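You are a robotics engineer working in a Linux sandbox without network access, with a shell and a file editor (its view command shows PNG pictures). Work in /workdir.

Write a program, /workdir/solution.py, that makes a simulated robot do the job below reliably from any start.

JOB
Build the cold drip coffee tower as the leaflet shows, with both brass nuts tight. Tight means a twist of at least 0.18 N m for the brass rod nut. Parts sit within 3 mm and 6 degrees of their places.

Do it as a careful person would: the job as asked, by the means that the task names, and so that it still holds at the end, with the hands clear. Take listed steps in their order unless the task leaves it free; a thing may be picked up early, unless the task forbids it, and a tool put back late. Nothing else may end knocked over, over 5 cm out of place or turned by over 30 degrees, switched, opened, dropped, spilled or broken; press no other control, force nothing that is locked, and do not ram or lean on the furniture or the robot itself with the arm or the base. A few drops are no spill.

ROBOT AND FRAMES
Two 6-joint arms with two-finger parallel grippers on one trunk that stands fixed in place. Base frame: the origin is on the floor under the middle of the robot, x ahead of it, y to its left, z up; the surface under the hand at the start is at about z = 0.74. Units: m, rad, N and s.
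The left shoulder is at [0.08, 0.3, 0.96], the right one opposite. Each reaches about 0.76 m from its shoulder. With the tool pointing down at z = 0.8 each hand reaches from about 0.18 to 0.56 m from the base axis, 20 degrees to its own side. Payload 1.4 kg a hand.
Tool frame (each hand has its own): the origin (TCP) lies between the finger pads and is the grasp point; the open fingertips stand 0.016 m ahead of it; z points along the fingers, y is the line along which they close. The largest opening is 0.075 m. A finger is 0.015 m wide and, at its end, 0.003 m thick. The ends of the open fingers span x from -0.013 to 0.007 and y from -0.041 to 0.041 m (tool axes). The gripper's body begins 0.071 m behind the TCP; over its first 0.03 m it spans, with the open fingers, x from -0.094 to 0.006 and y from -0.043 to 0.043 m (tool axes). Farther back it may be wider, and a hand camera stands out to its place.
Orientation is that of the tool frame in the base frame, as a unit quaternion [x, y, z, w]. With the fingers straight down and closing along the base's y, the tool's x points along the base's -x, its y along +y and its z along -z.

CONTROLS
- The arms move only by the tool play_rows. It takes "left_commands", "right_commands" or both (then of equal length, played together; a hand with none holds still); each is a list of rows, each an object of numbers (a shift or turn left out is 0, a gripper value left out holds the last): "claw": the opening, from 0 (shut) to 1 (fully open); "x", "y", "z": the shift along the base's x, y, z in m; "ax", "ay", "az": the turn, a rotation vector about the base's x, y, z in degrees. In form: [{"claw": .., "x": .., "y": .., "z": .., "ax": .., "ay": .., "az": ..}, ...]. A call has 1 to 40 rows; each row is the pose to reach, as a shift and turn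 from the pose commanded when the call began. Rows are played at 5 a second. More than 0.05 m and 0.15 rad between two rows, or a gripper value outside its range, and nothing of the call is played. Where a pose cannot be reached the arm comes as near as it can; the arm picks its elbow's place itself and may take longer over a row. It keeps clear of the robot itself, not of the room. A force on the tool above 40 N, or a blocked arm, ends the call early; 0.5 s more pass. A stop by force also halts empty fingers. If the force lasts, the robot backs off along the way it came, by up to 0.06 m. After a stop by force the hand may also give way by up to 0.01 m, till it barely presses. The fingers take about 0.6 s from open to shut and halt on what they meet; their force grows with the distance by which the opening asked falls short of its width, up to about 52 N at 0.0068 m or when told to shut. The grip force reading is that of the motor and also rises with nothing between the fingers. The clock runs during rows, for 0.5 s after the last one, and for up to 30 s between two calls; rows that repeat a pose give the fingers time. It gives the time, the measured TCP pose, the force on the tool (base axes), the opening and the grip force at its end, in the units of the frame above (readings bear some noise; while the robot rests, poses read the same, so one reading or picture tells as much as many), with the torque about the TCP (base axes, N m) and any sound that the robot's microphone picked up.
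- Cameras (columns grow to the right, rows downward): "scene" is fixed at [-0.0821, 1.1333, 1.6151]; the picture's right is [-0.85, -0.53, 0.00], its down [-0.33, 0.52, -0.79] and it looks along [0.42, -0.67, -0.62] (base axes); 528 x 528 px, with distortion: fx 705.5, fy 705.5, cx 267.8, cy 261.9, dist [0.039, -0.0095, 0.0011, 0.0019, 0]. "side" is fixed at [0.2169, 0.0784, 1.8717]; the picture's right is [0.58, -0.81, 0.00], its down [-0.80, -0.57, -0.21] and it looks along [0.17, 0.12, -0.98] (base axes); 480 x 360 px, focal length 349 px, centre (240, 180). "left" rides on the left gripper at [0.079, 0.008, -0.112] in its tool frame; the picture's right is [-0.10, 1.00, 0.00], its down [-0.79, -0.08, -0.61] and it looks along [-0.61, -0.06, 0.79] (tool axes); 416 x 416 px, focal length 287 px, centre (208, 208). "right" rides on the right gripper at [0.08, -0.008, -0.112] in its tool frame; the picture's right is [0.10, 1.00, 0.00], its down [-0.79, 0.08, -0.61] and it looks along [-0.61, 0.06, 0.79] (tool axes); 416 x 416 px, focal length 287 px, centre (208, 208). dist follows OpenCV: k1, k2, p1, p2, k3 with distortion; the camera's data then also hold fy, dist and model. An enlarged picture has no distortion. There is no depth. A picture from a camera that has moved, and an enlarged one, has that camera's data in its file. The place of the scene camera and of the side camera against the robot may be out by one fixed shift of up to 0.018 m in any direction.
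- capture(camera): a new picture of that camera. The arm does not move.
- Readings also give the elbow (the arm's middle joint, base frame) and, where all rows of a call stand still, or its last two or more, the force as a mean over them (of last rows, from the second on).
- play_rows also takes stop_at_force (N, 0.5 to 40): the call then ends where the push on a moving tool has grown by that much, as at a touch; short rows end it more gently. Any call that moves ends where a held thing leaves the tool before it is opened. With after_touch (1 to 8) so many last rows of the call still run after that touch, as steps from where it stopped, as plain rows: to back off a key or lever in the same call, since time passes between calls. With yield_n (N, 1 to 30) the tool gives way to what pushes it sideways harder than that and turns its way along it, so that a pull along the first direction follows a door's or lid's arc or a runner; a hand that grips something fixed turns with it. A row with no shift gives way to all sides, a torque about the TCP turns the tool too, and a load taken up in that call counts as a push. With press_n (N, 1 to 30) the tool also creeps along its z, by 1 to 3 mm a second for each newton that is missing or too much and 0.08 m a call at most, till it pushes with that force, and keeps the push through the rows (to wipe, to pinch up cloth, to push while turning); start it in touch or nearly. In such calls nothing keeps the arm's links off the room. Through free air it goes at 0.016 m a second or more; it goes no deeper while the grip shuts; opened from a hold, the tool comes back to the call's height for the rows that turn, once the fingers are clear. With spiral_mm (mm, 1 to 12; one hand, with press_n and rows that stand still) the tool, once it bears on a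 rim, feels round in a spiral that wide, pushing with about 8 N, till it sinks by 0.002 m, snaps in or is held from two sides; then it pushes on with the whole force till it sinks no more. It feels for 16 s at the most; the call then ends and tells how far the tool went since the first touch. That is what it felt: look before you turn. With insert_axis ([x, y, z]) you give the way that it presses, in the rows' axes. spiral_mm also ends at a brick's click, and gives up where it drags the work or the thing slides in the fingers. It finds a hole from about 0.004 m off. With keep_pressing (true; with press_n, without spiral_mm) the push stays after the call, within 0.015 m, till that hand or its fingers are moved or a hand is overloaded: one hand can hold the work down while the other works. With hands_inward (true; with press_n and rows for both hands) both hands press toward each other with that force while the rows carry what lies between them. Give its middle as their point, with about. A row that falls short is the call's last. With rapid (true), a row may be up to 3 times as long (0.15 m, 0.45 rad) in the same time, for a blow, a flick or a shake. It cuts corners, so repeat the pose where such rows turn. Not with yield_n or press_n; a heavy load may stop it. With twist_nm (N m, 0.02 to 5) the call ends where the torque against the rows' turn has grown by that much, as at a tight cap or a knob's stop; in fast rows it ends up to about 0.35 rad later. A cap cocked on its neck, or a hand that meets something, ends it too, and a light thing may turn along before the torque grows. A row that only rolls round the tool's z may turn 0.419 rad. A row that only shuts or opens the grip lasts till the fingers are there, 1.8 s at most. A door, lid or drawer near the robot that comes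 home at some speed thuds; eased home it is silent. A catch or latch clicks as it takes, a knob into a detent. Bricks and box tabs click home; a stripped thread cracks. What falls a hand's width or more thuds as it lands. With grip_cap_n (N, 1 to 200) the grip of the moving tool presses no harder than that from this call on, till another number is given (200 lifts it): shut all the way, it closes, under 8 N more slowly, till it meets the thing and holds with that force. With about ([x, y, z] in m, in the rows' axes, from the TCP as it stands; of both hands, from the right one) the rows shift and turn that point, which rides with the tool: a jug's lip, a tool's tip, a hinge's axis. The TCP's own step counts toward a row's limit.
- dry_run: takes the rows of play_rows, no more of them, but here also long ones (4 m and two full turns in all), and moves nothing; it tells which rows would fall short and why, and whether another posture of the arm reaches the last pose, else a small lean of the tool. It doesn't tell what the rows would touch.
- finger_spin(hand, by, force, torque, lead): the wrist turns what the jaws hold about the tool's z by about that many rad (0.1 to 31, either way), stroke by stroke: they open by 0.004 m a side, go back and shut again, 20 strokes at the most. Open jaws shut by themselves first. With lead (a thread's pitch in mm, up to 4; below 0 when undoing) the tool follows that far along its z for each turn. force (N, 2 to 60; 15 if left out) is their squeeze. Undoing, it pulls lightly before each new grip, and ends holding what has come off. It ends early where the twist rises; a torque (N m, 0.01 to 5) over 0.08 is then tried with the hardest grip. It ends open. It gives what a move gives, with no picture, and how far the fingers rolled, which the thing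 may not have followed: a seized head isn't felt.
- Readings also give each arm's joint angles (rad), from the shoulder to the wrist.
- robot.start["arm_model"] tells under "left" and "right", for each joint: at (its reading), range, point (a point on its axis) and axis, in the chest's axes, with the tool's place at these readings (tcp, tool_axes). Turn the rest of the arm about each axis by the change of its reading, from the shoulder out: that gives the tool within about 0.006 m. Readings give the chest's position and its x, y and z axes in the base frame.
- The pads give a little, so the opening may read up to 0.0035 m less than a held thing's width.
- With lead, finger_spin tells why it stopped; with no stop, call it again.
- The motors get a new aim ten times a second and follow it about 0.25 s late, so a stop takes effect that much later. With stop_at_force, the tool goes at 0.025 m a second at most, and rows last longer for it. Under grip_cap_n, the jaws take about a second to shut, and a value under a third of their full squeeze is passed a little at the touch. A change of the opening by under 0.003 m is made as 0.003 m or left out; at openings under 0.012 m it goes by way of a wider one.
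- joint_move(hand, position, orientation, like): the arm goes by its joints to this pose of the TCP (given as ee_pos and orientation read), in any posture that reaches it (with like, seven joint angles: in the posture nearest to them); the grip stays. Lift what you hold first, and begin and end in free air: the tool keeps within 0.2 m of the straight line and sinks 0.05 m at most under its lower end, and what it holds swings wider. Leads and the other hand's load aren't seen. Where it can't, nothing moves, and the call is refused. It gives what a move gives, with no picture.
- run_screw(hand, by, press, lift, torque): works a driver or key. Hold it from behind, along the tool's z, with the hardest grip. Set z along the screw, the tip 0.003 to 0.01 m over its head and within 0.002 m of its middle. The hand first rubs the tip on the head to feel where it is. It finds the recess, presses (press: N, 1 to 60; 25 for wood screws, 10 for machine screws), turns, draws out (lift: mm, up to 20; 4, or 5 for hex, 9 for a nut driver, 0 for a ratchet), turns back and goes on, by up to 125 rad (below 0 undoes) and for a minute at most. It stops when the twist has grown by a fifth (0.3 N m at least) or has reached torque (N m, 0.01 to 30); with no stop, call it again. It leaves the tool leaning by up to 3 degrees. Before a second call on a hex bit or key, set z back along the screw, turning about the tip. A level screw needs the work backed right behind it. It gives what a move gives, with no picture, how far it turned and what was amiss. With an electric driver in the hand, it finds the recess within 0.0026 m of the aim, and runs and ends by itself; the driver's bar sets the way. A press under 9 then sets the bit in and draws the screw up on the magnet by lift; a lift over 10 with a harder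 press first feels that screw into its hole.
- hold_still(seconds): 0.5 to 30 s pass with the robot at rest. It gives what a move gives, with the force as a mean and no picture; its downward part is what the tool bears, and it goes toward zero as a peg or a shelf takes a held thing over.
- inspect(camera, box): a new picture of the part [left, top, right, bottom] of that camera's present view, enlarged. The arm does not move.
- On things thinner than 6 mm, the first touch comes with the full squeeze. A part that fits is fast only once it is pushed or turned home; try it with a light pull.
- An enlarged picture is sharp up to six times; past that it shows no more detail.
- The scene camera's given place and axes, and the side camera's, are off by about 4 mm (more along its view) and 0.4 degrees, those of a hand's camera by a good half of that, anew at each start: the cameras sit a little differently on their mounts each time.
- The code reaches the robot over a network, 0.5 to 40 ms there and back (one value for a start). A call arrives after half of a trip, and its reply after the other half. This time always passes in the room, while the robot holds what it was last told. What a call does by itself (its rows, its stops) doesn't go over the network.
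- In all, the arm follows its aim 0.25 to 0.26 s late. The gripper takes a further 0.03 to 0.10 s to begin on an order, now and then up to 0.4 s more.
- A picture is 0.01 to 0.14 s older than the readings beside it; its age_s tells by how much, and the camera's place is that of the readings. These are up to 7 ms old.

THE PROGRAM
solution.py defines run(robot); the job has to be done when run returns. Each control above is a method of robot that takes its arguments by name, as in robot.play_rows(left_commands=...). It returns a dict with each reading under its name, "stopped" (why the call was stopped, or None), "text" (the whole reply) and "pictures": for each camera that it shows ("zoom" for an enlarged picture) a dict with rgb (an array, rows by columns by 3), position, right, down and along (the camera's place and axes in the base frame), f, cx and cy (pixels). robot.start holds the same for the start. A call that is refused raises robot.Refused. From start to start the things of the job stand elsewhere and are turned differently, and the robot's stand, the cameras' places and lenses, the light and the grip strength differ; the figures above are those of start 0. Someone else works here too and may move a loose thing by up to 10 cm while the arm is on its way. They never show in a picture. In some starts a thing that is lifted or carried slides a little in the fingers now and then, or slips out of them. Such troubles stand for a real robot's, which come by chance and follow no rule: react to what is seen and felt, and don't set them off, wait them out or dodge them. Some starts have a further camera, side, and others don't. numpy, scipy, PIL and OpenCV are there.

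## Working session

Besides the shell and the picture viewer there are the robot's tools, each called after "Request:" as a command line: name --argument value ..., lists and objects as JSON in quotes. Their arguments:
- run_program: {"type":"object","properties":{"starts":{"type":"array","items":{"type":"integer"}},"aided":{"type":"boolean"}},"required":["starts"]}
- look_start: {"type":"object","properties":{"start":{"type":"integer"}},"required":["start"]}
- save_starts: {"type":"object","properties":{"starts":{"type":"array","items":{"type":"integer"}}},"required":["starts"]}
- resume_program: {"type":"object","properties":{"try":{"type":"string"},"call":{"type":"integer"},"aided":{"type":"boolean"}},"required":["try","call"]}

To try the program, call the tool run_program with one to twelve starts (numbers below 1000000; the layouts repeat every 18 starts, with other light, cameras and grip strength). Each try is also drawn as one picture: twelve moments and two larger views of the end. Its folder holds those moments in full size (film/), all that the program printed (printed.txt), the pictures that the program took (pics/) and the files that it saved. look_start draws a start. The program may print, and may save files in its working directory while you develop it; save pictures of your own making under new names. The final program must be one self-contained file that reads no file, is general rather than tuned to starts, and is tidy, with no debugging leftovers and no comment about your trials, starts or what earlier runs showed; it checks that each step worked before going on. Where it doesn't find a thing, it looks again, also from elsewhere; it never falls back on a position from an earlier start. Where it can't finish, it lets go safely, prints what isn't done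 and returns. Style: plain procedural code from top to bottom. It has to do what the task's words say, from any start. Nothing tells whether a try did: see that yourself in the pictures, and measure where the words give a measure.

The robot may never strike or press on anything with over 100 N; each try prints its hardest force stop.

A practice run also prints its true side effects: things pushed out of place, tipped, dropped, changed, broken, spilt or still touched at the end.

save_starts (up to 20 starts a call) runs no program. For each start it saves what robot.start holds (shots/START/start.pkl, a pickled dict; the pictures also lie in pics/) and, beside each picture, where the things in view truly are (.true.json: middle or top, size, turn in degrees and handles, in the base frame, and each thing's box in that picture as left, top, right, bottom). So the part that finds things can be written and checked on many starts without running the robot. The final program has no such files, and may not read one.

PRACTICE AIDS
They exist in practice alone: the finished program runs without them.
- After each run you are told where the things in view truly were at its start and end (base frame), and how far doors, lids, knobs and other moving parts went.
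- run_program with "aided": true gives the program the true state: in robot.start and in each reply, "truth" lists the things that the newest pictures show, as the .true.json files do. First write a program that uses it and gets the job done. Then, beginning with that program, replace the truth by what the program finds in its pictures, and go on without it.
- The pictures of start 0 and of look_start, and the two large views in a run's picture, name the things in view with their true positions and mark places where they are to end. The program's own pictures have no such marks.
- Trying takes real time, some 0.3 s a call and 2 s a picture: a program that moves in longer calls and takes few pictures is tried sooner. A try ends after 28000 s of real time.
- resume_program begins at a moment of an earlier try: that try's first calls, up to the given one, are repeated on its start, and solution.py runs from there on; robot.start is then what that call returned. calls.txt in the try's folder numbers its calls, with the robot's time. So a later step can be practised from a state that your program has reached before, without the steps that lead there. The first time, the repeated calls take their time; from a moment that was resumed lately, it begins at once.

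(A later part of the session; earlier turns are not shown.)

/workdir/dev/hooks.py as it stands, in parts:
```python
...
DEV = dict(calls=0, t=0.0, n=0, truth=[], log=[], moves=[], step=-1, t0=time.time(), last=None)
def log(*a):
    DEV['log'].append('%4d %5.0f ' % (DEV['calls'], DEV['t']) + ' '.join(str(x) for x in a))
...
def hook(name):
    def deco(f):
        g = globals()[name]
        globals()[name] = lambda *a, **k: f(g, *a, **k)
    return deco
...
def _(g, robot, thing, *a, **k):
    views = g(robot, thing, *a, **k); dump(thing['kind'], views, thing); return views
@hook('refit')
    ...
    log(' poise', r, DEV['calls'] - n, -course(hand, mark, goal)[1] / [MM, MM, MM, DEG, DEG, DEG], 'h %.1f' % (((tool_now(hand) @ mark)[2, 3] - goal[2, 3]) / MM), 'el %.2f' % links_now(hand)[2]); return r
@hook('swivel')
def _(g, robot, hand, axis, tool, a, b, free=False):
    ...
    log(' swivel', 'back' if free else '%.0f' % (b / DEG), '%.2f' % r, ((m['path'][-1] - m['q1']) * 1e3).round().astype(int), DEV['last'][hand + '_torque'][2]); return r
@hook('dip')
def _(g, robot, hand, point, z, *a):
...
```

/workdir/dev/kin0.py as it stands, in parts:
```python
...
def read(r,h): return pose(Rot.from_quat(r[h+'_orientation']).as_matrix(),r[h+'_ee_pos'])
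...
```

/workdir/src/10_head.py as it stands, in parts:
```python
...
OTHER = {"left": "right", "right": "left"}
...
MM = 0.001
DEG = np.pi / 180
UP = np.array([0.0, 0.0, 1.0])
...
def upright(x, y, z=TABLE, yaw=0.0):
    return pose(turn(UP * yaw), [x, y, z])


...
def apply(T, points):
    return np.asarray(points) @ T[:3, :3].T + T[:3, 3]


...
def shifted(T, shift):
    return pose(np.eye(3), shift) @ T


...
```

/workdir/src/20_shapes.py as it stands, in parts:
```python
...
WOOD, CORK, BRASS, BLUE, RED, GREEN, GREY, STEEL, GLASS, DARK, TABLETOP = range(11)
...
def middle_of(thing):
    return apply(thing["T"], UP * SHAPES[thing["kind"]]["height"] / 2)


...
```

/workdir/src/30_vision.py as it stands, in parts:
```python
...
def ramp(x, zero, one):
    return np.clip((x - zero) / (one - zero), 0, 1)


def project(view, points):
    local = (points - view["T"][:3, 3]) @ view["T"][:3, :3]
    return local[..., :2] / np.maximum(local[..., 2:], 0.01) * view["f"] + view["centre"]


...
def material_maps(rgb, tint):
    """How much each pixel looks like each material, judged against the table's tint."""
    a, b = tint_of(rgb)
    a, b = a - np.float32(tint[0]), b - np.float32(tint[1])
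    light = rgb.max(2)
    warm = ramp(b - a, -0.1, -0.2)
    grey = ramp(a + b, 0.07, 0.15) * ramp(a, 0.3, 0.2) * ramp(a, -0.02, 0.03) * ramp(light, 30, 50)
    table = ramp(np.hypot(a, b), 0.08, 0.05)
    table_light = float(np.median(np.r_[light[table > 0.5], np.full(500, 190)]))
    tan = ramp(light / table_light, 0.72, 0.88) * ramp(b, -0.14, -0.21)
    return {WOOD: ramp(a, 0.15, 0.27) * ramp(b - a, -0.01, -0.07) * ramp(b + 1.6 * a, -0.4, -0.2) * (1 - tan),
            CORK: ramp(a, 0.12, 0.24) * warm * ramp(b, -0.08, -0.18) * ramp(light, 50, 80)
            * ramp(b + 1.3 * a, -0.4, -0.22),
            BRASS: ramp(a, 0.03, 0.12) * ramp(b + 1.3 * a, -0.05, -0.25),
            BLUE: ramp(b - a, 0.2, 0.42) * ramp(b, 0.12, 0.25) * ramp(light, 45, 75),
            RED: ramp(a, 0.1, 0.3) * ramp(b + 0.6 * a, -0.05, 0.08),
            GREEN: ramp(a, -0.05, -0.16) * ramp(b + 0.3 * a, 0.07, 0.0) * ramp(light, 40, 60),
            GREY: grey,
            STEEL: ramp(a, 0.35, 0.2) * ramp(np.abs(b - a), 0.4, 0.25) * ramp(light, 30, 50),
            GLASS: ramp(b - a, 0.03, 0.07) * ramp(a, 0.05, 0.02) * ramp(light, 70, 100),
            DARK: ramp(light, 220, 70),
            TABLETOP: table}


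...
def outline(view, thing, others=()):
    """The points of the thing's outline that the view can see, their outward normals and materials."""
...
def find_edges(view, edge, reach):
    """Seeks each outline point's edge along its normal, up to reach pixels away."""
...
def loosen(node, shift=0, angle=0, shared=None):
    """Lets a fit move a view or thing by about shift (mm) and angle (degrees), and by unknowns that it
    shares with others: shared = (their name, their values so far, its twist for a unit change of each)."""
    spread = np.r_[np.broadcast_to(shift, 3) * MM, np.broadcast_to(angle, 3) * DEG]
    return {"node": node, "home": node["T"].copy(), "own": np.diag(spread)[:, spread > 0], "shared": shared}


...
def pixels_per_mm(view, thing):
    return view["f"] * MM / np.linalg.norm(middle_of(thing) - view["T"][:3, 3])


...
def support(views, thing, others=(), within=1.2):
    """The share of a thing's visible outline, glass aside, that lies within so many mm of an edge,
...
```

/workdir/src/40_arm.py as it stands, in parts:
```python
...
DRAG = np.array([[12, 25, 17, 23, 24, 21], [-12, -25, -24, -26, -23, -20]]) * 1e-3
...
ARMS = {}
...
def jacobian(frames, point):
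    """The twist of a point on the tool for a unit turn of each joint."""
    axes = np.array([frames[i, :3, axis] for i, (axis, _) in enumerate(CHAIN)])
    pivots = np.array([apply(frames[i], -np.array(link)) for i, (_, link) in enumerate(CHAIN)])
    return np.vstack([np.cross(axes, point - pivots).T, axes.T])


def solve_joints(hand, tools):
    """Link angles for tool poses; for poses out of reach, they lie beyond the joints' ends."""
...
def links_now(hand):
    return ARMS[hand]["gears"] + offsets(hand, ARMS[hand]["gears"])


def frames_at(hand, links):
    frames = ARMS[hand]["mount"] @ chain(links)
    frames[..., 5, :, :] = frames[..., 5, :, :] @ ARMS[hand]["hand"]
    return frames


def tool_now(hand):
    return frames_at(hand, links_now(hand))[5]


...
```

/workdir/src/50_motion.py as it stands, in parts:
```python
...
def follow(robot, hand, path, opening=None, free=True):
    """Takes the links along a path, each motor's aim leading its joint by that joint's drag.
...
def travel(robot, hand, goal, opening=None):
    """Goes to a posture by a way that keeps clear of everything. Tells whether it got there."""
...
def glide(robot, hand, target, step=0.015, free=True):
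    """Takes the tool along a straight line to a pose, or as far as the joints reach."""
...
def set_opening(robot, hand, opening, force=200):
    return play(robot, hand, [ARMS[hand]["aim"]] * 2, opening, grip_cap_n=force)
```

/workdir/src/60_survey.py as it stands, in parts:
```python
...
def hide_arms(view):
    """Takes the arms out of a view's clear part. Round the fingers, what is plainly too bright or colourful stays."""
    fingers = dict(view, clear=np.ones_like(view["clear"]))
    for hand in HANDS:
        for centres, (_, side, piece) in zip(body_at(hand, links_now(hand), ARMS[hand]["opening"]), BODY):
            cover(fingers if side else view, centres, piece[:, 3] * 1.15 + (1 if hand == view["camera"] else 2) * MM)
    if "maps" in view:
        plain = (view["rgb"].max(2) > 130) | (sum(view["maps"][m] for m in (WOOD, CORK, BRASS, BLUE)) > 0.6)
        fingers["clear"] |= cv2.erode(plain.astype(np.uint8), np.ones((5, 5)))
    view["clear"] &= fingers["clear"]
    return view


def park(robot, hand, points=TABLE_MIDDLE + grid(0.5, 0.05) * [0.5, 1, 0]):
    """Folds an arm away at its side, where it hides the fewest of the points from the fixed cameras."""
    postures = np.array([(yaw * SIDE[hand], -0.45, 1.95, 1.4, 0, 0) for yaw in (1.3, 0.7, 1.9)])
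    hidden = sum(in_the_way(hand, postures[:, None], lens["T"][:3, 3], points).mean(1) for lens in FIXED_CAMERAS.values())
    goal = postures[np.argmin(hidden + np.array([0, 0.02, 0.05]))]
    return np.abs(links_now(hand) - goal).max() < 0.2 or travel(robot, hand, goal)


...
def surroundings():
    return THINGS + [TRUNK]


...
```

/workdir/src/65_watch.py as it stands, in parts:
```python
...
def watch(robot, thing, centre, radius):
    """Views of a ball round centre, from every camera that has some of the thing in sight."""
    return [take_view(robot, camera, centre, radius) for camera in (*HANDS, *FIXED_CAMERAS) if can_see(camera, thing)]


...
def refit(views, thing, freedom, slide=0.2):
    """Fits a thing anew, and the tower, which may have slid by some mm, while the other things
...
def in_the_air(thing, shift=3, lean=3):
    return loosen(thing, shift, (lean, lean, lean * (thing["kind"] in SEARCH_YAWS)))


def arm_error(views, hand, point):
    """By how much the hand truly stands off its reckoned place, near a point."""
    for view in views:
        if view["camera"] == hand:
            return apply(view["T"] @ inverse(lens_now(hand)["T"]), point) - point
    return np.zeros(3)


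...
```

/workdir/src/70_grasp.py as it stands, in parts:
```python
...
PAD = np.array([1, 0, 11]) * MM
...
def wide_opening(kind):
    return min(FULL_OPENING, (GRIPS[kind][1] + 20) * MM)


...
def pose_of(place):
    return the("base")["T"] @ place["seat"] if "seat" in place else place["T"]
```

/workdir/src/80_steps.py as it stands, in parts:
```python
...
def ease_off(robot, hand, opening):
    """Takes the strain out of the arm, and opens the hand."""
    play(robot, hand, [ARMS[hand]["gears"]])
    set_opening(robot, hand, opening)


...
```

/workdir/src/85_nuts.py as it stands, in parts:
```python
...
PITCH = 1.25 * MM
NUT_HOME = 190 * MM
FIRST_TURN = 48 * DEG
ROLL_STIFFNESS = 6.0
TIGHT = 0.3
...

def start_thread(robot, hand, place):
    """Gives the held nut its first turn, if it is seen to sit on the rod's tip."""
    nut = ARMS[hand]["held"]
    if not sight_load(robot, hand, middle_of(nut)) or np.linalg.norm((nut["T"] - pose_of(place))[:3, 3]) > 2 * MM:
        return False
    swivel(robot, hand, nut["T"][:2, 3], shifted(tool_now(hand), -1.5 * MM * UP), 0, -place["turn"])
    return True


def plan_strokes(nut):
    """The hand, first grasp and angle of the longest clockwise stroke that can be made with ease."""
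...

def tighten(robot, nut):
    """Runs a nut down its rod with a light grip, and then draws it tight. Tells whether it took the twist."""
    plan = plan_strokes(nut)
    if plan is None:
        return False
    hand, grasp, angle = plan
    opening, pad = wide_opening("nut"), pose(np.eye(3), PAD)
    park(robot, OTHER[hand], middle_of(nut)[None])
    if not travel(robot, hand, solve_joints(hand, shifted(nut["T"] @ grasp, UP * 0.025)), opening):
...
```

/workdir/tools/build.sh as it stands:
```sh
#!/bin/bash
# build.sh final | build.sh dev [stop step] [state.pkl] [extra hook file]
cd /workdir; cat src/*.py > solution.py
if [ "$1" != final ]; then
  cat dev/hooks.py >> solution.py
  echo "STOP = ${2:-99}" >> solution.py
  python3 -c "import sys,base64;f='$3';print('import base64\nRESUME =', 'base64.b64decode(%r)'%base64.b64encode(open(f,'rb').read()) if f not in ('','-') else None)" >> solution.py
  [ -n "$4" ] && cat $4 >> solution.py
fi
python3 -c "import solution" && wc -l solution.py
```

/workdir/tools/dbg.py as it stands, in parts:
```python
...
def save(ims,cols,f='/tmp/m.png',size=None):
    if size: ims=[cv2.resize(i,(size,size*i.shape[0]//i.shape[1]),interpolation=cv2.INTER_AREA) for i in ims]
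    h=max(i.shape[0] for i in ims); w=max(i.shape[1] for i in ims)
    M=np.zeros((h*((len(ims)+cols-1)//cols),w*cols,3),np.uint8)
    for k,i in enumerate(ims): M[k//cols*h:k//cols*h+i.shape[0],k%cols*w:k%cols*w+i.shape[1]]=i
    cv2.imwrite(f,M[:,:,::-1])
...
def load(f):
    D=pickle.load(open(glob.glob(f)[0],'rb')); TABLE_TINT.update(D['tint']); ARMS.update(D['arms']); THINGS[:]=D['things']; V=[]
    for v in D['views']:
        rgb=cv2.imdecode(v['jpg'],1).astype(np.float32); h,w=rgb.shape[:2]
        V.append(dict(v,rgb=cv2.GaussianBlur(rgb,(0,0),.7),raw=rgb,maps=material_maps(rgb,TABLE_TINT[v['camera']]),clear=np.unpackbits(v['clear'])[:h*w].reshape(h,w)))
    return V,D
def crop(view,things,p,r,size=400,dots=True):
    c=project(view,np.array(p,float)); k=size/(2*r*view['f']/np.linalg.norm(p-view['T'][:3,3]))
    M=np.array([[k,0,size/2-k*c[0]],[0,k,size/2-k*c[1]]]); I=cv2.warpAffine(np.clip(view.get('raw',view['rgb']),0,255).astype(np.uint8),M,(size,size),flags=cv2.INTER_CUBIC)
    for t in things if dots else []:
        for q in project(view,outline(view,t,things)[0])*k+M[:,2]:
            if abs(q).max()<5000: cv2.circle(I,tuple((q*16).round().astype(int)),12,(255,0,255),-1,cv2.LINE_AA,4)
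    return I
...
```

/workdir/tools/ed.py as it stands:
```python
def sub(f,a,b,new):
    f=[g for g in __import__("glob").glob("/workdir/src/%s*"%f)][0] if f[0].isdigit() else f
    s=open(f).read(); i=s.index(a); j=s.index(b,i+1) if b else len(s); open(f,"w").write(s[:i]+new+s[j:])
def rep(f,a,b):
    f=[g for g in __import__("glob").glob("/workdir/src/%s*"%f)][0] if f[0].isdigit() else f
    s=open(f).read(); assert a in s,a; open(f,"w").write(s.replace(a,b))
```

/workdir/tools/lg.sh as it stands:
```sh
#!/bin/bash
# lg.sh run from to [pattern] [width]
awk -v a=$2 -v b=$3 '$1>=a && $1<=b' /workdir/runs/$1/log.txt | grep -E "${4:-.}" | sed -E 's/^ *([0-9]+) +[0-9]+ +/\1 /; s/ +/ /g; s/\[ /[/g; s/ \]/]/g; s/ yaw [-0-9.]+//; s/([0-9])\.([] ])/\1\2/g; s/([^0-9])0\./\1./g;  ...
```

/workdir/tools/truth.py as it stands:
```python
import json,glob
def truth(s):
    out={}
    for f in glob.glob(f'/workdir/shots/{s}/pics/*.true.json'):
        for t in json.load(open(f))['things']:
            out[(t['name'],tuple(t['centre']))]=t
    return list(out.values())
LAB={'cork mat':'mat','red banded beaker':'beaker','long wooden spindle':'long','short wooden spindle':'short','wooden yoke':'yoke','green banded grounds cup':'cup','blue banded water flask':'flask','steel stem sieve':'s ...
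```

```bash
cd /workdir && tools/lg.sh 015_start3 650 1100 . 130 | sed 's/, /,/g' | grep -v -E "opening|back"
```

```text
650 pick T
653 bring_observer F
655 refit nut 1 [67.3 .8 219.9] lean [-.3 .6] moved [-1.3 -.7 0 .6 -.5 0] le .62/.7 [1.3 -.4 -.7] sc .76/.6 [0 .2 -.1]
656 bring_observer F
658 refit nut 1 [67.4 .7 219.9] lean [-.8 .9] moved [.1 .1 .1 .5 -.3 0] le .60/.7 [1.4 -.3 -.6] sc .81/.6 [0 .2 -.2]
659 bring_observer F
661 refit nut 1 [67.4 .7 219.9] lean [-1.2 1.1] moved [0 .1 -0 .4 -.2 0] le .62/.7 [1.5 -.3 -.7] sc .81/.6 [0 .2 -.2]
664 poise T 3 [.5 .3 0 -.4 0 -.1] h 5.4 el 1.52
665 refit nut 1 [68.5 -1.2 205.7] lean [.9 1.1] moved [.4 -1.7 .2 -.2 -.4 -0] le .61/.8 [1 -1.8 -.1]
668 poise T 3 [.5 -.3 0 -.2 -.4 .1] h 5.5 el 1.52
669 refit nut 1 [69.9 -.9 205.6] lean [.7 1.4] moved [.2 .2 .1 -.3 -.3 -0] le .63/.8 [1.1 -1.4 -0]
671 dip T 2 .4 dq [-1 17 0 0 0 0] lag [4 24 3 6 9 -8]
671 lower T 2 [.2 -.5 .4 -.4 -.4 0] F [-2.2,.7,2.5]
672 refit nut 1 [69.4 -.2 197.8] lean [.3 .4] moved [-0 -.1 -.1 0 -0 -0] le .63/.8 [1.5 -1.4 -.2]
673 swivel -48 .02 [2 5 -1 -4 0 3] .06
673 start_thread T
676 put T
680 refit nut 2 [69.9 .5 197.6] lean [-.1 .2] moved [-.6 -0 .1 .1 -.2 -0] le .96/1.0 [1.1 -1.2 -.8] ri 1.00/1.0 [.1 .4 -1] sc .96/
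680 TRUTH brass rod nut [.505,.18,.945] [.937,.953] 0 129.0
680 seated T
680 strokes ('left','tilt 29',96)
685 refit nut 2 [69.6 .8 197.5] lean [0 0] moved [-.6 -.1 -0 0 0 0] le 1.00/1.0 [1.9 .3 -.5] sc 1.00/.7 [.1 .2 -.2]
689 swivel -96 .02 [-4 2 -5 6 -3 3] .07
694 swivel -96 .03 [-5 3 -2 5 -3 5] .11
701 swivel -96 -.00 [-4 -5 4 -6 2 -1] .04
709 swivel -96 .00 [-4 -1 -6 10 -7 1] .07
714 refit nut 2 [69.6 .8 196.6] lean [0 0] moved [.2 .1 -.8 0 0 0] le 1.00/1.0 [1.2 .5 -.2] sc 1.00/.7 [.1 .3 -.2]
716 swivel -96 .02 [-2 -4 10 -6 -4 3] .07
722 swivel -96 .01 [-4 -2 0 0 -3 2] .06
730 swivel -96 -.02 [-4 -1 -9 15 -12 -3] .05
737 swivel -96 .04 [-5 -1 -2 0 5 5] .08
742 refit nut 2 [69.6 .8 195.4] lean [0 0] moved [.3 .1 -1.2 0 0 0] le .98/1.0 [1.6 .8 -.4] sc 1.00/.7 [0 .3 -.2]
745 swivel -96 .00 [-7 2 -2 2 -3 1] .03
750 swivel -96 .02 [-6 2 2 1 -8 3] .11
756 swivel -96 .00 [-4 -3 -2 4 -3 0] .09
763 swivel -96 .02 [-7 -1 -3 7 -5 3] .1
768 refit nut 2 [69.7 .8 194.2] lean [0 0] moved [.3 .1 -1.2 0 0 0] le .98/1.0 [1.6 .4 -.2] sc 1.00/.7 [0 .3 -.1]
773 swivel -96 -.01 [-5 1 -10 6 3 -1] .04
778 swivel -96 .03 [-4 2 0 3 -7 5] .06
784 swivel -96 .02 [-5 -1 0 0 -5 2] .07
792 swivel -96 -.00 [-6 -8 6 -7 1 0] .1
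797 refit nut 2 [69.8 .7 192.9] lean [0 0] moved [.3 .1 -1.3 0 0 0] le .98/1.0 [1.3 -.8 .1] sc 1.00/.7 [.1 .3 -.2]
801 swivel -96 .02 [-1 -2 -10 15 -6 4] .07
809 swivel -96 -.02 [-2 -12 6 -2 -6 -3] .01
816 swivel -96 .03 [-3 1 -13 14 -4 5] .08
823 swivel -96 .03 [0 -1 -5 13 -8 5] .05
828 refit nut 2 [69.8 .7 191.6] lean [0 0] moved [-0 .2 -1.2 0 0 0] le .98/1.0 [1 -1 0] sc 1.00/.7 [0 .3 -.1]
832 swivel -96 .03 [0 2 -9 13 -4 5] .09
840 swivel -96 .05 [-2 -1 -4 8 -7 8] .12
846 swivel -96 .07 [-2 3 -10 4 7 10] .13
853 STOPPED stopped in row 14 (left hand): the held thing left the tool; the commanded pose is now the measured one
853 swivel -96 2.55 [30 73 -115 189 128 371] -.07
854 NUT ([.506,.181,.938],0,172.0) ([.507,.111,.925],0,-90.0)
859 refit nut 2 [69.8 .7 190.7] lean [0 0] moved [.1 -0 -1 0 0 0] le .98/1.0 [1.5 -.3 -.1] sc 1.00/.7 [0 .3 -.2]
862 swivel -2 .15 [-1 -5 12 -13 11 22] .17
863 NUT ([.506,.181,.938],0,172.0) ([.507,.111,.925],0,-90.0)
864 swivel -4 .21 [1 -4 10 -12 17 31] .27
865 NUT ([.506,.181,.938],0,170.0) ([.506,.111,.925],0,-90.0)
866 swivel -6 .22 [-3 -7 15 -17 13 32] .3
867 NUT ([.506,.181,.938],0,168.0) ([.506,.111,.925],0,-90.0)
868 swivel -8 .28 [2 -6 13 -15 19 41] .3
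869 NUT ([.506,.181,.938],0,167.0) ([.506,.111,.925],0,-90.0)
870 swivel -10 .27 [0 -7 13 -15 19 40] .38
871 NUT ([.506,.181,.938],0,165.0) ([.506,.111,.925],0,-90.0)
872 swivel -12 .27 [-1 -5 10 -11 18 40] .38
873 NUT ([.506,.181,.938],0,163.0) ([.506,.111,.925],0,-90.0)
874 swivel -14 .33 [-1 -11 21 -23 19 48] .48
875 NUT ([.506,.181,.938],0,162.0) ([.506,.111,.925],0,-90.0)
876 swivel -16 .33 [-1 -4 9 -11 20 48] .45
877 NUT ([.506,.181,.938],0,160.0) ([.506,.111,.925],0,-91.0)
878 swivel -18 .36 [-2 -7 15 -16 19 52] .43
879 NUT ([.506,.181,.938],0,159.0) ([.506,.111,.925],0,-91.0)
880 swivel -20 .38 [-2 -4 8 -9 20 55] .45
881 NUT ([.506,.181,.938],0,158.0) ([.506,.111,.925],0,-91.0)
882 swivel -22 .40 [-2 -6 12 -12 21 58] .53
883 NUT ([.506,.181,.938],0,157.0) ([.506,.111,.925],0,-91.0)
884 swivel -24 .38 [-2 -3 5 -3 20 56] .51
885 NUT ([.506,.181,.938],0,157.0) ([.506,.111,.925],0,-91.0)
886 swivel -26 .36 [-2 -2 3 1 21 53] .48
887 NUT ([.506,.181,.938],0,156.0) ([.506,.111,.925],0,-91.0)
888 swivel -28 .36 [-2 -6 11 -5 22 53] .39
889 NUT ([.506,.181,.938],0,156.0) ([.506,.111,.925],0,-91.0)
890 swivel -30 .33 [-3 -7 12 -2 19 49] .39
891 NUT ([.506,.181,.938],0,156.0) ([.506,.111,.925],0,-91.0)
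892 swivel -32 .33 [1 -5 7 2 25 48] .44
893 NUT ([.506,.181,.938],0,156.0) ([.506,.111,.925],0,-91.0)
894 swivel -34 .31 [-2 -4 5 7 19 45] .39
895 NUT ([.506,.181,.938],0,156.0) ([.506,.111,.925],0,-91.0)
896 swivel -36 .25 [-5 -7 11 1 10 37] .19
897 NUT ([.506,.181,.938],0,156.0) ([.506,.111,.925],0,-91.0)
898 swivel -38 .21 [0 -9 14 2 14 31] .25
899 NUT ([.506,.181,.938],0,156.0) ([.506,.111,.925],0,-91.0)
900 swivel -40 .15 [-5 -7 9 10 8 21] .16
901 NUT ([.506,.181,.938],0,156.0) ([.506,.111,.925],0,-91.0)
902 swivel -42 .20 [2 -8 13 7 17 29] .22
903 NUT ([.506,.181,.938],0,156.0) ([.506,.111,.925],0,-91.0)
904 swivel -44 .21 [-4 -9 12 7 10 30] .29
905 NUT ([.506,.181,.938],0,156.0) ([.506,.111,.925],0,-91.0)
906 swivel -46 .23 [0 -4 5 13 19 34] .36
907 NUT ([.506,.181,.938],0,155.0) ([.506,.111,.925],0,-91.0)
908 swivel -48 .27 [-2 -5 7 11 16 40] .39
909 NUT ([.506,.181,.938],0,155.0) ([.506,.111,.925],0,-91.0)
910 swivel -50 .34 [1 -5 7 10 23 50] .46
911 NUT ([.506,.181,.938],0,155.0) ([.506,.111,.925],0,-91.0)
912 swivel -52 .38 [2 -5 7 10 25 55] .53
913 NUT ([.506,.181,.938],0,155.0) ([.506,.111,.925],0,-91.0)
914 swivel -54 .31 [2 -4 6 12 18 45] .36
915 NUT ([.506,.18,.938],0,153.0) ([.504,.11,.925],0,-92.0)
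916 swivel -56 .34 [2 -3 4 15 17 50] .42
917 NUT ([.506,.18,.938],0,152.0) ([.502,.11,.925],0,-93.0)
917 end real 1938
```

```bash
cd /workdir
cat >> tools/dbg.py <<'EOF'
def marks(v,t,r=.03,size=400):
    p=middle_of(t); w=dict(v,raw=v['raw']*(.7+.3*v['clear'][...,None])+(1-v['clear'][...,None])*[0,0,50]); I=crop(w,[],p,r,size)
    c=project(v,p); k=size/(2*r*v['f']/np.linalg.norm(p-v['T'][:3,3])); e=outline(v,t,surroundings()); tol=max(1.2,1.2*pixels_per_mm(v,t)); m=find_edges(v,e,int(2*tol))
    f=lambda q:tuple((((q-c)*k+size/2)*16).round().astype(int))
    for q in project(v,e[0]): cv2.circle(I,f(q),14,(255,0,255),-1,cv2.LINE_AA,4)
    if m:
        for q,o in zip(m['pixels'],m['offset']): cv2.circle(I,f(q),16,(0,255,0) if abs(o)<tol else (255,0,0),-1,cv2.LINE_AA,4)
    cv2.putText(I,'%s %.2f/%.1f'%(v['camera'],*support([v],t,surroundings())),(4,14),0,.5,(255,255,0)); return I
EOF
cat > /tmp/a.py <<'EOF'
exec(open('/workdir/tools/dbg.py').read())
ims=[]
for f in ('runs/015_start3/v0655_nut.pkl','runs/015_start3/v0672_nut.pkl'):
    V,D=load(f); t=D['thing']; refit(V,t,in_the_air(t)); ims+=[marks(v,t,.022,330) for v in V]
save(ims,3)
EOF
python3 /tmp/a.py
```

```text
(no output)
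```

View /tmp/m.png

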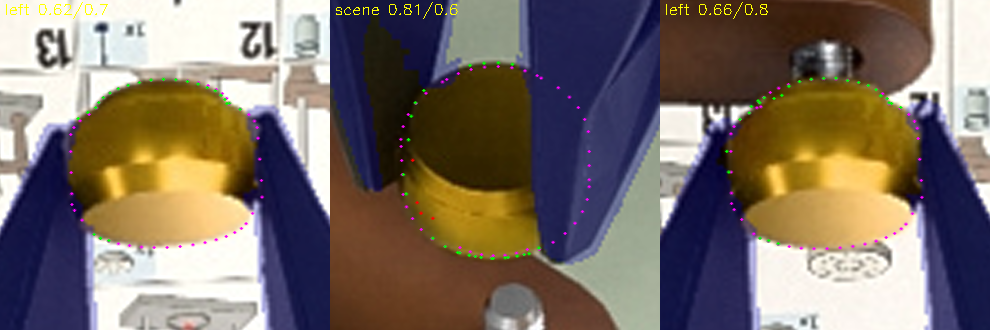

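```bash
cd /workdir && cat > /tmp/e.py <<'EOF'
exec(open('/workdir/tools/ed.py').read())
rep('30','BRASS: ramp(a, 0.03, 0.12) * ramp(b + 1.3 * a, -0.05, -0.25),','BRASS: ramp(a, 0.03, 0.12) * ramp(b + 1.3 * a * ramp(light, 240, 210), -0.05, -0.25),')
sub('60','''    if "maps" in view:''','    return view','''    if "maps" in view:
        plain = (view["rgb"].max(2) > 130) | (sum(view["maps"][m] for m in (WOOD, CORK, BRASS, BLUE)) > 0.6)
        view["clear"] &= fingers["clear"] | cv2.erode(plain.astype(np.uint8), np.ones((5, 5)))
''')
sub('85','ROLL_STIFFNESS','def start_thread','''STIFFNESS = np.array([45, 80, 100, 15, 5, 6])
LAG_SCATTER = np.array([5, 8, 12, 12, 5, 4]) * 1e-3
# Well over the 0.18 N m asked for, and short of the twist that would turn the tower on the table.
TIGHT = 0.28


def swivel(robot, hand, centre, tool, start, end, free=False):
    """Swings a tool pose round the upright axis through centre, from one angle to another.
    Returns the clockwise twist that the hand then exerts, reckoned from how far its joints lag."""
    angles = np.linspace(start, end, int(abs(end - start) / 0.1) + 2)[1:]
    path = solve_joints(hand, np.array([upright(*centre, a) @ upright(*-centre) @ tool for a in angles]))
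    ARMS[hand]["drag"] = DRAG.copy()
    if not follow(robot, hand, path, free=free):
        return 0.0
    J = jacobian(frames_at(hand, links_now(hand)), centre)[[0, 1, 2, 5]] / (STIFFNESS * LAG_SCATTER)
    return -np.linalg.lstsq(J.T, (path[-1] - links_now(hand)) / LAG_SCATTER, rcond=None)[0][3]


''')
rep('85','swivel(robot, hand, nut["T"][:2, 3], shifted','swivel(robot, hand, middle_of(nut), shifted')
sub('85','def tighten',None,'''def stroke(robot, hand, centre, tool, angle, twists):
    """Turns the gripped nut by up to the angle, in steps that shorten as its twist grows over the
    usual one. Notes each step's twist. Returns the angle turned and whether the nut is tight."""
    turned = 0.0
    while turned < angle - DEG and ARMS[hand]["opening"] > 0.02:
        step = min(np.clip(TIGHT + 0.04 - twists[-1] + np.median(twists), 3 * DEG, 20 * DEG), angle - turned)
        twists.append(swivel(robot, hand, centre, tool, -turned, -turned - step))
        turned += step
        if twists[-1] - max(np.median(twists), 0) > TIGHT:
            return turned, True
    return turned, False


def tighten(robot, nut):
    """Runs a nut down its rod stroke by stroke. Tells whether it ended tight."""
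    plan = plan_strokes(nut)
    if plan is None:
        return False
    hand, grasp, angle = plan
    opening, twists, tight = wide_opening("nut"), [0.0], False
    park(robot, OTHER[hand], middle_of(nut)[None])
    if not travel(robot, hand, solve_joints(hand, shifted(nut["T"] @ grasp, UP * 0.025)), opening):
        return False
    for count in range(int(9 * 2 * np.pi / angle)):
        if count % 4 == 0:
            views = watch(robot, nut, middle_of(nut), 0.11)
            refit(views, nut, loosen(nut, 0.5), 0.6)
            error = arm_error(views, hand, middle_of(nut))
        nut["T"] = pose_of(nut)
        centre, tool = middle_of(nut) - error, shifted(nut["T"] @ grasp, -error)
        for _ in range(3):
            if np.linalg.norm(apply(tool_now(hand), PAD) - apply(tool, PAD)) > 2.5 * MM:
                glide(robot, hand, tool)
        set_opening(robot, hand, 0, 30)
        turned, tight = stroke(robot, hand, centre, tool, angle, twists)
        nut["seat"] = upright(*nut["seat"][:2, 3], max(NUT_HOME, nut["seat"][2, 3] - PITCH * turned / (2 * np.pi)))
        ease_off(robot, hand, opening)
        if tight or not turned:
            break
        swivel(robot, hand, centre, tool, -turned, 0, free=True)
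    glide(robot, hand, shifted(tool_now(hand), UP * 0.025))
    return tight


''')
H='/workdir/dev/hooks.py'
sub(H,"@hook('swivel')","@hook('dip')",'''@hook('stroke')
def _(g, robot, hand, centre, tool, angle, twists):
    n = len(twists); r = g(robot, hand, centre, tool, angle, twists)
    log(' stroke', round(r[0] / DEG), r[1], [round(100 * x) for x in twists[n:]], DEV['last'][hand + '_torque'][2], ARMS[hand]['opening']); return r
''')
EOF
python3 /tmp/e.py; tools/build.sh dev
```

```text
1958 solution.py
```

Request:
run_program --starts '[0,5,6,8,11,14]' --aided true

```text
start 0: the program ran to its end; ended at 909 s after 625 calls; force stops 0; side effects: none; picture: runs/016_start0/film.png
truly, at the start (base frame, m): cork mat middle [0.546, 0.322, 0.744], turned -111.0 degrees; red banded beaker middle [0.597, -0.145, 0.772], turned 15.0 degrees; long wooden spindle middle [0.659, 0.527, 0.784], turned -102.0 degrees; short wooden spindle middle [0.592, 0.489, 0.771], turned -59.0 degrees; wooden yoke middle [0.51, 0.418, 0.745], turned 2.0 degrees; long wooden spindle middle [0.565, 0.009, 0.784], turned 18.0 degrees; short wooden spindle middle [0.462, -0.238, 0.771], turned -68.0 degrees; wooden yoke middle [0.368, -0.077, 0.745], turned 49.0 degrees; green banded grounds cup middle [0.317, 0.277, 0.768], turned -31.0 degrees; blue banded water flask middle [0.413, 0.587, 0.783], turned -97.0 degrees; steel stem sieve middle [0.248, 0.128, 0.761], turned 31.0 degrees; white drip spreader middle [0.363, -0.332, 0.747], turned 176.0 degrees; blue drip valve middle [0.585, 0.192, 0.792], turned 74.0 degrees; wooden flask lid middle [0.337, 0.438, 0.747], turned -150.0 degrees; brass rod nut middle [0.405, 0.319, 0.748], turned 169.0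 degrees; brass rod nut middle [0.31, 0.134, 0.748], turned -83.0 degrees
truly, at the end (base frame, m): cork mat middle [0.455, 0.16, 0.764], turned -134.0 degrees; red banded beaker middle [0.457, 0.158, 0.801], turned 155.0 degrees; long wooden spindle middle [0.455, 0.23, 0.804], turned -132.0 degrees; short wooden spindle middle [0.592, 0.489, 0.771], turned -59.0 degrees; wooden yoke middle [0.51, 0.418, 0.745], turned 2.0 degrees; long wooden spindle middle [0.455, 0.09, 0.804], turned 12.0 degrees; short wooden spindle middle [0.462, -0.238, 0.771], turned -68.0 degrees; wooden yoke middle [0.455, 0.16, 0.853], turned 90.0 degrees; green banded grounds cup middle [0.453, 0.16, 0.87], turned -83.0 degrees; blue banded water flask middle [0.413, 0.587, 0.783], turned -97.0 degrees; steel stem sieve middle [0.452, 0.16, 0.867], turned 79.0 degrees; white drip spreader middle [0.363, -0.332, 0.747], turned 176.0 degrees; blue drip valve middle [0.585, 0.192, 0.792], turned 74.0 degrees; wooden flask lid middle [0.337, 0.438, 0.747], turned -150.0 degrees; brass rod nut middle [0.405, 0.319, 0.748], turned 169.0 degrees; brass rod nut middle [0.31, 0.134, 0.748], turned -83.0 degrees
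Not done: spreader, short, short, yoke, nut, nut, flask, valve, lid
step 7  625   909 end real 1439

start 5: the program ran to its end; ended at 2697 s after 1746 calls; force stops 0; side effects: none; picture: runs/016_start5/film.png
truly, at the start (base frame, m): cork mat middle [0.524, 0.28, 0.744], turned -141.0 degrees; red banded beaker middle [0.275, 0.206, 0.772], turned 77.0 degrees; long wooden spindle middle [0.493, 0.598, 0.784], turned 0.0 degrees; short wooden spindle middle [0.367, 0.37, 0.771], turned -127.0 degrees; wooden yoke middle [0.389, 0.495, 0.745], turned -100.0 degrees; long wooden spindle middle [0.524, 0.054, 0.784], turned -37.0 degrees; short wooden spindle middle [0.601, -0.166, 0.771], turned 19.0 degrees; wooden yoke middle [0.354, -0.016, 0.745], turned 134.0 degrees; green banded grounds cup middle [0.491, 0.481, 0.768], turned -126.0 degrees; blue banded water flask middle [0.446, 0.678, 0.783], turned 20.0 degrees; steel stem sieve middle [0.22, 0.123, 0.761], turned -119.0 degrees; white drip spreader middle [0.494, -0.096, 0.747], turned 10.0 degrees; blue drip valve middle [0.589, -0.066, 0.792], turned -9.0 degrees; wooden flask lid middle [0.299, 0.65, 0.747], turned -133.0 degrees; brass rod nut middle [0.216, 0.521, 0.748], turned 107.0 degrees; brass rod nut middle [0.507, 0.139, 0.748], turned -95.0 degrees
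truly, at the end (base frame, m): cork mat middle [0.406, 0.212, 0.764], turned -145.0 degrees; red banded beaker middle [0.407, 0.211, 0.801], turned 113.0 degrees; long wooden spindle middle [0.409, 0.281, 0.804], turned -157.0 degrees; short wooden spindle middle [0.408, 0.282, 0.889], turned -139.0 degrees; wooden yoke middle [0.405, 0.212, 0.925], turned -92.0 degrees; long wooden spindle middle [0.403, 0.141, 0.804], turned -104.0 degrees; short wooden spindle middle [0.403, 0.142, 0.889], turned 61.0 degrees; wooden yoke middle [0.406, 0.212, 0.853], turned 88.0 degrees; green banded grounds cup middle [0.405, 0.212, 0.87], turned 161.0 degrees; blue banded water flask middle [0.446, 0.678, 0.783], turned 20.0 degrees; steel stem sieve middle [0.405, 0.213, 0.867], turned -91.0 degrees; white drip spreader middle [0.405, 0.212, 0.899], turned 16.0 degrees; blue drip valve middle [0.589, -0.066, 0.792], turned -9.0 degrees; wooden flask lid middle [0.299, 0.65, 0.747], turned -133.0 degrees; brass rod nut middle [0.409, 0.282, 0.938], turned 18.0 degrees; brass rod nut middle [0.507, 0.139, 0.748], turned -95.0 degrees
Not done: nut, nut, flask, valve, lid
step 11 1746  2697 end real 6743

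start 6: the program ran to its end; ended at 213 s after 101 calls; force stops 0; side effects: ct mat is still touched; picture: runs/016_start6/film.png
truly, at the start (base frame, m): cork mat middle [0.286, 0.266, 0.744], turned 84.0 degrees; red banded beaker middle [0.359, -0.247, 0.772], turned -51.0 degrees; long wooden spindle middle [0.599, 0.326, 0.784], turned 32.0 degrees; short wooden spindle middle [0.718, 0.444, 0.771], turned -35.0 degrees; wooden yoke middle [0.455, 0.447, 0.745], turned -117.0 degrees; long wooden spindle middle [0.567, -0.339, 0.784], turned -66.0 degrees; short wooden spindle middle [0.505, -0.31, 0.771], turned 166.0 degrees; wooden yoke middle [0.468, -0.143, 0.745], turned -85.0 degrees; green banded grounds cup middle [0.254, 0.383, 0.768], turned 168.0 degrees; blue banded water flask middle [0.574, 0.154, 0.783], turned -90.0 degrees; steel stem sieve middle [0.314, 0.136, 0.761], turned 174.0 degrees; white drip spreader middle [0.297, -0.015, 0.747], turned 27.0 degrees; blue drip valve middle [0.557, -0.175, 0.792], turned 40.0 degrees; wooden flask lid middle [0.462, 0.229, 0.747], turned 77.0 degrees; brass rod nut middle [0.371, 0.169, 0.748], turned 95.0 degrees; brass rod nut middle [0.334, 0.348, 0.748], turned 160.0 degrees
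truly, at the end (base frame, m): cork mat middle [0.121, -0.447, 1.012], turned -62.0 degrees; red banded beaker middle [0.359, -0.247, 0.772], turned -51.0 degrees; long wooden spindle middle [0.599, 0.326, 0.784], turned 32.0 degrees; short wooden spindle middle [0.718, 0.444, 0.771], turned -35.0 degrees; wooden yoke middle [0.455, 0.447, 0.745], turned -117.0 degrees; long wooden spindle middle [0.567, -0.339, 0.784], turned -66.0 degrees; short wooden spindle middle [0.505, -0.31, 0.771], turned 166.0 degrees; wooden yoke middle [0.468, -0.143, 0.745], turned -85.0 degrees; green banded grounds cup middle [0.254, 0.383, 0.768], turned 168.0 degrees; blue banded water flask middle [0.574, 0.154, 0.783], turned -90.0 degrees; steel stem sieve middle [0.314, 0.136, 0.761], turned 174.0 degrees; white drip spreader middle [0.297, -0.015, 0.747], turned 27.0 degrees; blue drip valve middle [0.557, -0.175, 0.792], turned 40.0 degrees; wooden flask lid middle [0.462, 0.229, 0.747], turned 77.0 degrees; brass rod nut middle [0.371, 0.169, 0.748], turned 95.0 degrees; brass rod nut middle [0.334, 0.348, 0.748], turned 160.0 degrees
Not done: mat, beaker, long, long, yoke, cup, sieve, spreader, short, short, yoke, nut, nut, flask, valve, lid
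step 0  101   213 end real 366

start 8: the program ran to its end; ended at 1564 s after 1094 calls; force stops 0; side effects: none; picture: runs/016_start8/film.png
truly, at the start (base frame, m): cork mat middle [0.588, 0.456, 0.744], turned -148.0 degrees; red banded beaker middle [0.461, -0.422, 0.772], turned 109.0 degrees; long wooden spindle middle [0.354, 0.452, 0.784], turned 69.0 degrees; short wooden spindle middle [0.584, 0.344, 0.771], turned -7.0 degrees; wooden yoke middle [0.451, 0.311, 0.745], turned -92.0 degrees; long wooden spindle middle [0.593, -0.133, 0.784], turned -130.0 degrees; short wooden spindle middle [0.286, -0.23, 0.771], turned 58.0 degrees; wooden yoke middle [0.469, -0.179, 0.745], turned -84.0 degrees; green banded grounds cup middle [0.581, 0.554, 0.768], turned -152.0 degrees; blue banded water flask middle [0.56, 0.237, 0.783], turned 28.0 degrees; steel stem sieve middle [0.589, -0.067, 0.761], turned 83.0 degrees; white drip spreader middle [0.287, -0.343, 0.747], turned 68.0 degrees; blue drip valve middle [0.667, -0.38, 0.792], turned 163.0 degrees; wooden flask lid middle [0.283, 0.299, 0.747], turned -130.0 degrees; brass rod nut middle [0.297, 0.079, 0.748], turned 166.0 degrees; brass rod nut middle [0.296, 0.187, 0.748], turned 111.0 degrees
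truly, at the end (base frame, m): cork mat middle [0.456, 0.061, 0.764], turned 168.0 degrees; red banded beaker middle [0.456, 0.061, 0.801], turned -161.0 degrees; long wooden spindle middle [0.456, 0.13, 0.804], turned -1.0 degrees; short wooden spindle middle [0.455, 0.131, 0.889], turned -47.0 degrees; wooden yoke middle [0.455, 0.06, 0.853], turned -90.0 degrees; long wooden spindle middle [0.455, -0.01, 0.804], turned -120.0 degrees; short wooden spindle middle [0.455, -0.009, 0.889], turned 76.0 degrees; wooden yoke middle [0.456, 0.06, 0.925], turned -90.0 degrees; green banded grounds cup middle [0.454, 0.06, 0.87], turned 179.0 degrees; blue banded water flask middle [0.56, 0.237, 0.783], turned 28.0 degrees; steel stem sieve middle [0.454, 0.059, 0.867], turned 101.0 degrees; white drip spreader middle [0.455, 0.061, 0.899], turned 157.0 degrees; blue drip valve middle [0.667, -0.38, 0.792], turned 163.0 degrees; wooden flask lid middle [0.283, 0.299, 0.747], turned -130.0 degrees; brass rod nut middle [0.297, 0.079, 0.748], turned 166.0 degrees; brass rod nut middle [0.451, 0.085, 0.938], turned 59.0 degrees
Not done: nut, nut, flask, valve, lid
step 11 1094  1564 end real 2858

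start 11: the program ran to its end; ended at 2579 s after 1591 calls; force stops 1, the hardest at 40 N; side effects: none; picture: runs/016_start11/film.png
truly, at the start (base frame, m): cork mat middle [0.323, -0.055, 0.744], turned -15.0 degrees; red banded beaker middle [0.268, -0.459, 0.772], turned 13.0 degrees; long wooden spindle middle [0.579, 0.208, 0.784], turned 99.0 degrees; short wooden spindle middle [0.586, 0.01, 0.771], turned -17.0 degrees; wooden yoke middle [0.469, 0.251, 0.745], turned 82.0 degrees; long wooden spindle middle [0.363, -0.311, 0.784], turned 19.0 degrees; short wooden spindle middle [0.675, -0.41, 0.771], turned 13.0 degrees; wooden yoke middle [0.622, -0.288, 0.745], turned -54.0 degrees; green banded grounds cup middle [0.275, -0.205, 0.768], turned -45.0 degrees; blue banded water flask middle [0.481, 0.075, 0.783], turned -113.0 degrees; steel stem sieve middle [0.438, -0.29, 0.761], turned -28.0 degrees; white drip spreader middle [0.405, -0.492, 0.747], turned 155.0 degrees; blue drip valve middle [0.519, -0.492, 0.792], turned 43.0 degrees; wooden flask lid middle [0.367, 0.39, 0.747], turned -123.0 degrees; brass rod nut middle [0.279, 0.132, 0.748], turned 47.0 degrees; brass rod nut middle [0.395, 0.111, 0.748], turned -68.0 degrees
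truly, at the end (base frame, m): cork mat middle [0.515, -0.107, 0.764], turned -28.0 degrees; red banded beaker middle [0.361, -0.107, 0.768], turned -83.0 degrees; long wooden spindle middle [0.445, 0.031, 0.752], turned -138.0 degrees; short wooden spindle middle [0.416, -0.016, 0.761], turned 169.0 degrees; wooden yoke middle [0.486, -0.075, 0.777], turned 84.0 degrees; long wooden spindle middle [0.398, -0.192, 0.752], turned -75.0 degrees; short wooden spindle middle [0.458, -0.276, 0.752], turned 114.0 degrees; wooden yoke middle [0.429, -0.1, 0.755], turned -69.0 degrees; green banded grounds cup middle [0.425, -0.099, 0.772], turned -50.0 degrees; blue banded water flask middle [0.481, 0.075, 0.783], turned -113.0 degrees; steel stem sieve middle [0.505, -0.083, 0.775], turned -111.0 degrees; white drip spreader middle [0.496, -0.153, 0.772], turned -158.0 degrees; blue drip valve middle [0.519, -0.492, 0.792], turned 43.0 degrees; wooden flask lid middle [0.367, 0.39, 0.747], turned -123.0 degrees; brass rod nut middle [0.448, -0.024, 0.748], turned -2.0 degrees; brass rod nut middle [0.395, 0.111, 0.748], turned -68.0 degrees
Not done: nut, nut, flask, valve, lid
step 11 1591  2579 end real 4267

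start 14: the program ran to its end; ended at 1507 s after 1225 calls; force stops 1, the hardest at 40 N; side effects: none; picture: runs/016_start14/film.png
truly, at the start (base frame, m): cork mat middle [0.362, 0.116, 0.744], turned 126.0 degrees; red banded beaker middle [0.589, -0.051, 0.772], turned -153.0 degrees; long wooden spindle middle [0.369, 0.337, 0.784], turned -155.0 degrees; short wooden spindle middle [0.464, 0.357, 0.771], turned 17.0 degrees; wooden yoke middle [0.5, 0.203, 0.745], turned -83.0 degrees; long wooden spindle middle [0.346, -0.295, 0.784], turned 2.0 degrees; short wooden spindle middle [0.433, -0.324, 0.771], turned -67.0 degrees; wooden yoke middle [0.487, -0.472, 0.745], turned -103.0 degrees; green banded grounds cup middle [0.344, 0.24, 0.768], turned -160.0 degrees; blue banded water flask middle [0.614, 0.25, 0.783], turned -153.0 degrees; steel stem sieve middle [0.461, -0.222, 0.761], turned -111.0 degrees; white drip spreader middle [0.292, -0.217, 0.747], turned -77.0 degrees; blue drip valve middle [0.514, -0.292, 0.792], turned 5.0 degrees; wooden flask lid middle [0.58, 0.043, 0.747], turned -32.0 degrees; brass rod nut middle [0.386, -0.239, 0.748], turned -132.0 degrees; brass rod nut middle [0.543, -0.234, 0.748], turned -35.0 degrees
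truly, at the end (base frame, m): cork mat middle [0.455, -0.037, 0.764], turned 86.0 degrees; red banded beaker middle [0.455, -0.038, 0.801], turned 170.0 degrees; long wooden spindle middle [0.376, -0.347, 0.784], turned -39.0 degrees; short wooden spindle middle [0.464, 0.357, 0.771], turned 17.0 degrees; wooden yoke middle [0.5, 0.203, 0.745], turned -83.0 degrees; long wooden spindle middle [0.346, -0.295, 0.784], turned 2.0 degrees; short wooden spindle middle [0.433, -0.324, 0.771], turned -67.0 degrees; wooden yoke middle [0.487, -0.472, 0.745], turned -103.0 degrees; green banded grounds cup middle [0.344, 0.24, 0.768], turned -160.0 degrees; blue banded water flask middle [0.614, 0.25, 0.783], turned -153.0 degrees; steel stem sieve middle [0.461, -0.222, 0.761], turned -111.0 degrees; white drip spreader middle [0.292, -0.217, 0.747], turned -77.0 degrees; blue drip valve middle [0.514, -0.292, 0.792], turned 5.0 degrees; wooden flask lid middle [0.58, 0.043, 0.747], turned -32.0 degrees; brass rod nut middle [0.386, -0.239, 0.748], turned -132.0 degrees; brass rod nut middle [0.543, -0.234, 0.748], turned -35.0 degrees
Not done: long, long, yoke, cup, sieve, spreader, short, short, yoke, nut, nut, flask, valve, lid
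step 2 1225  1507 end real 2595
```

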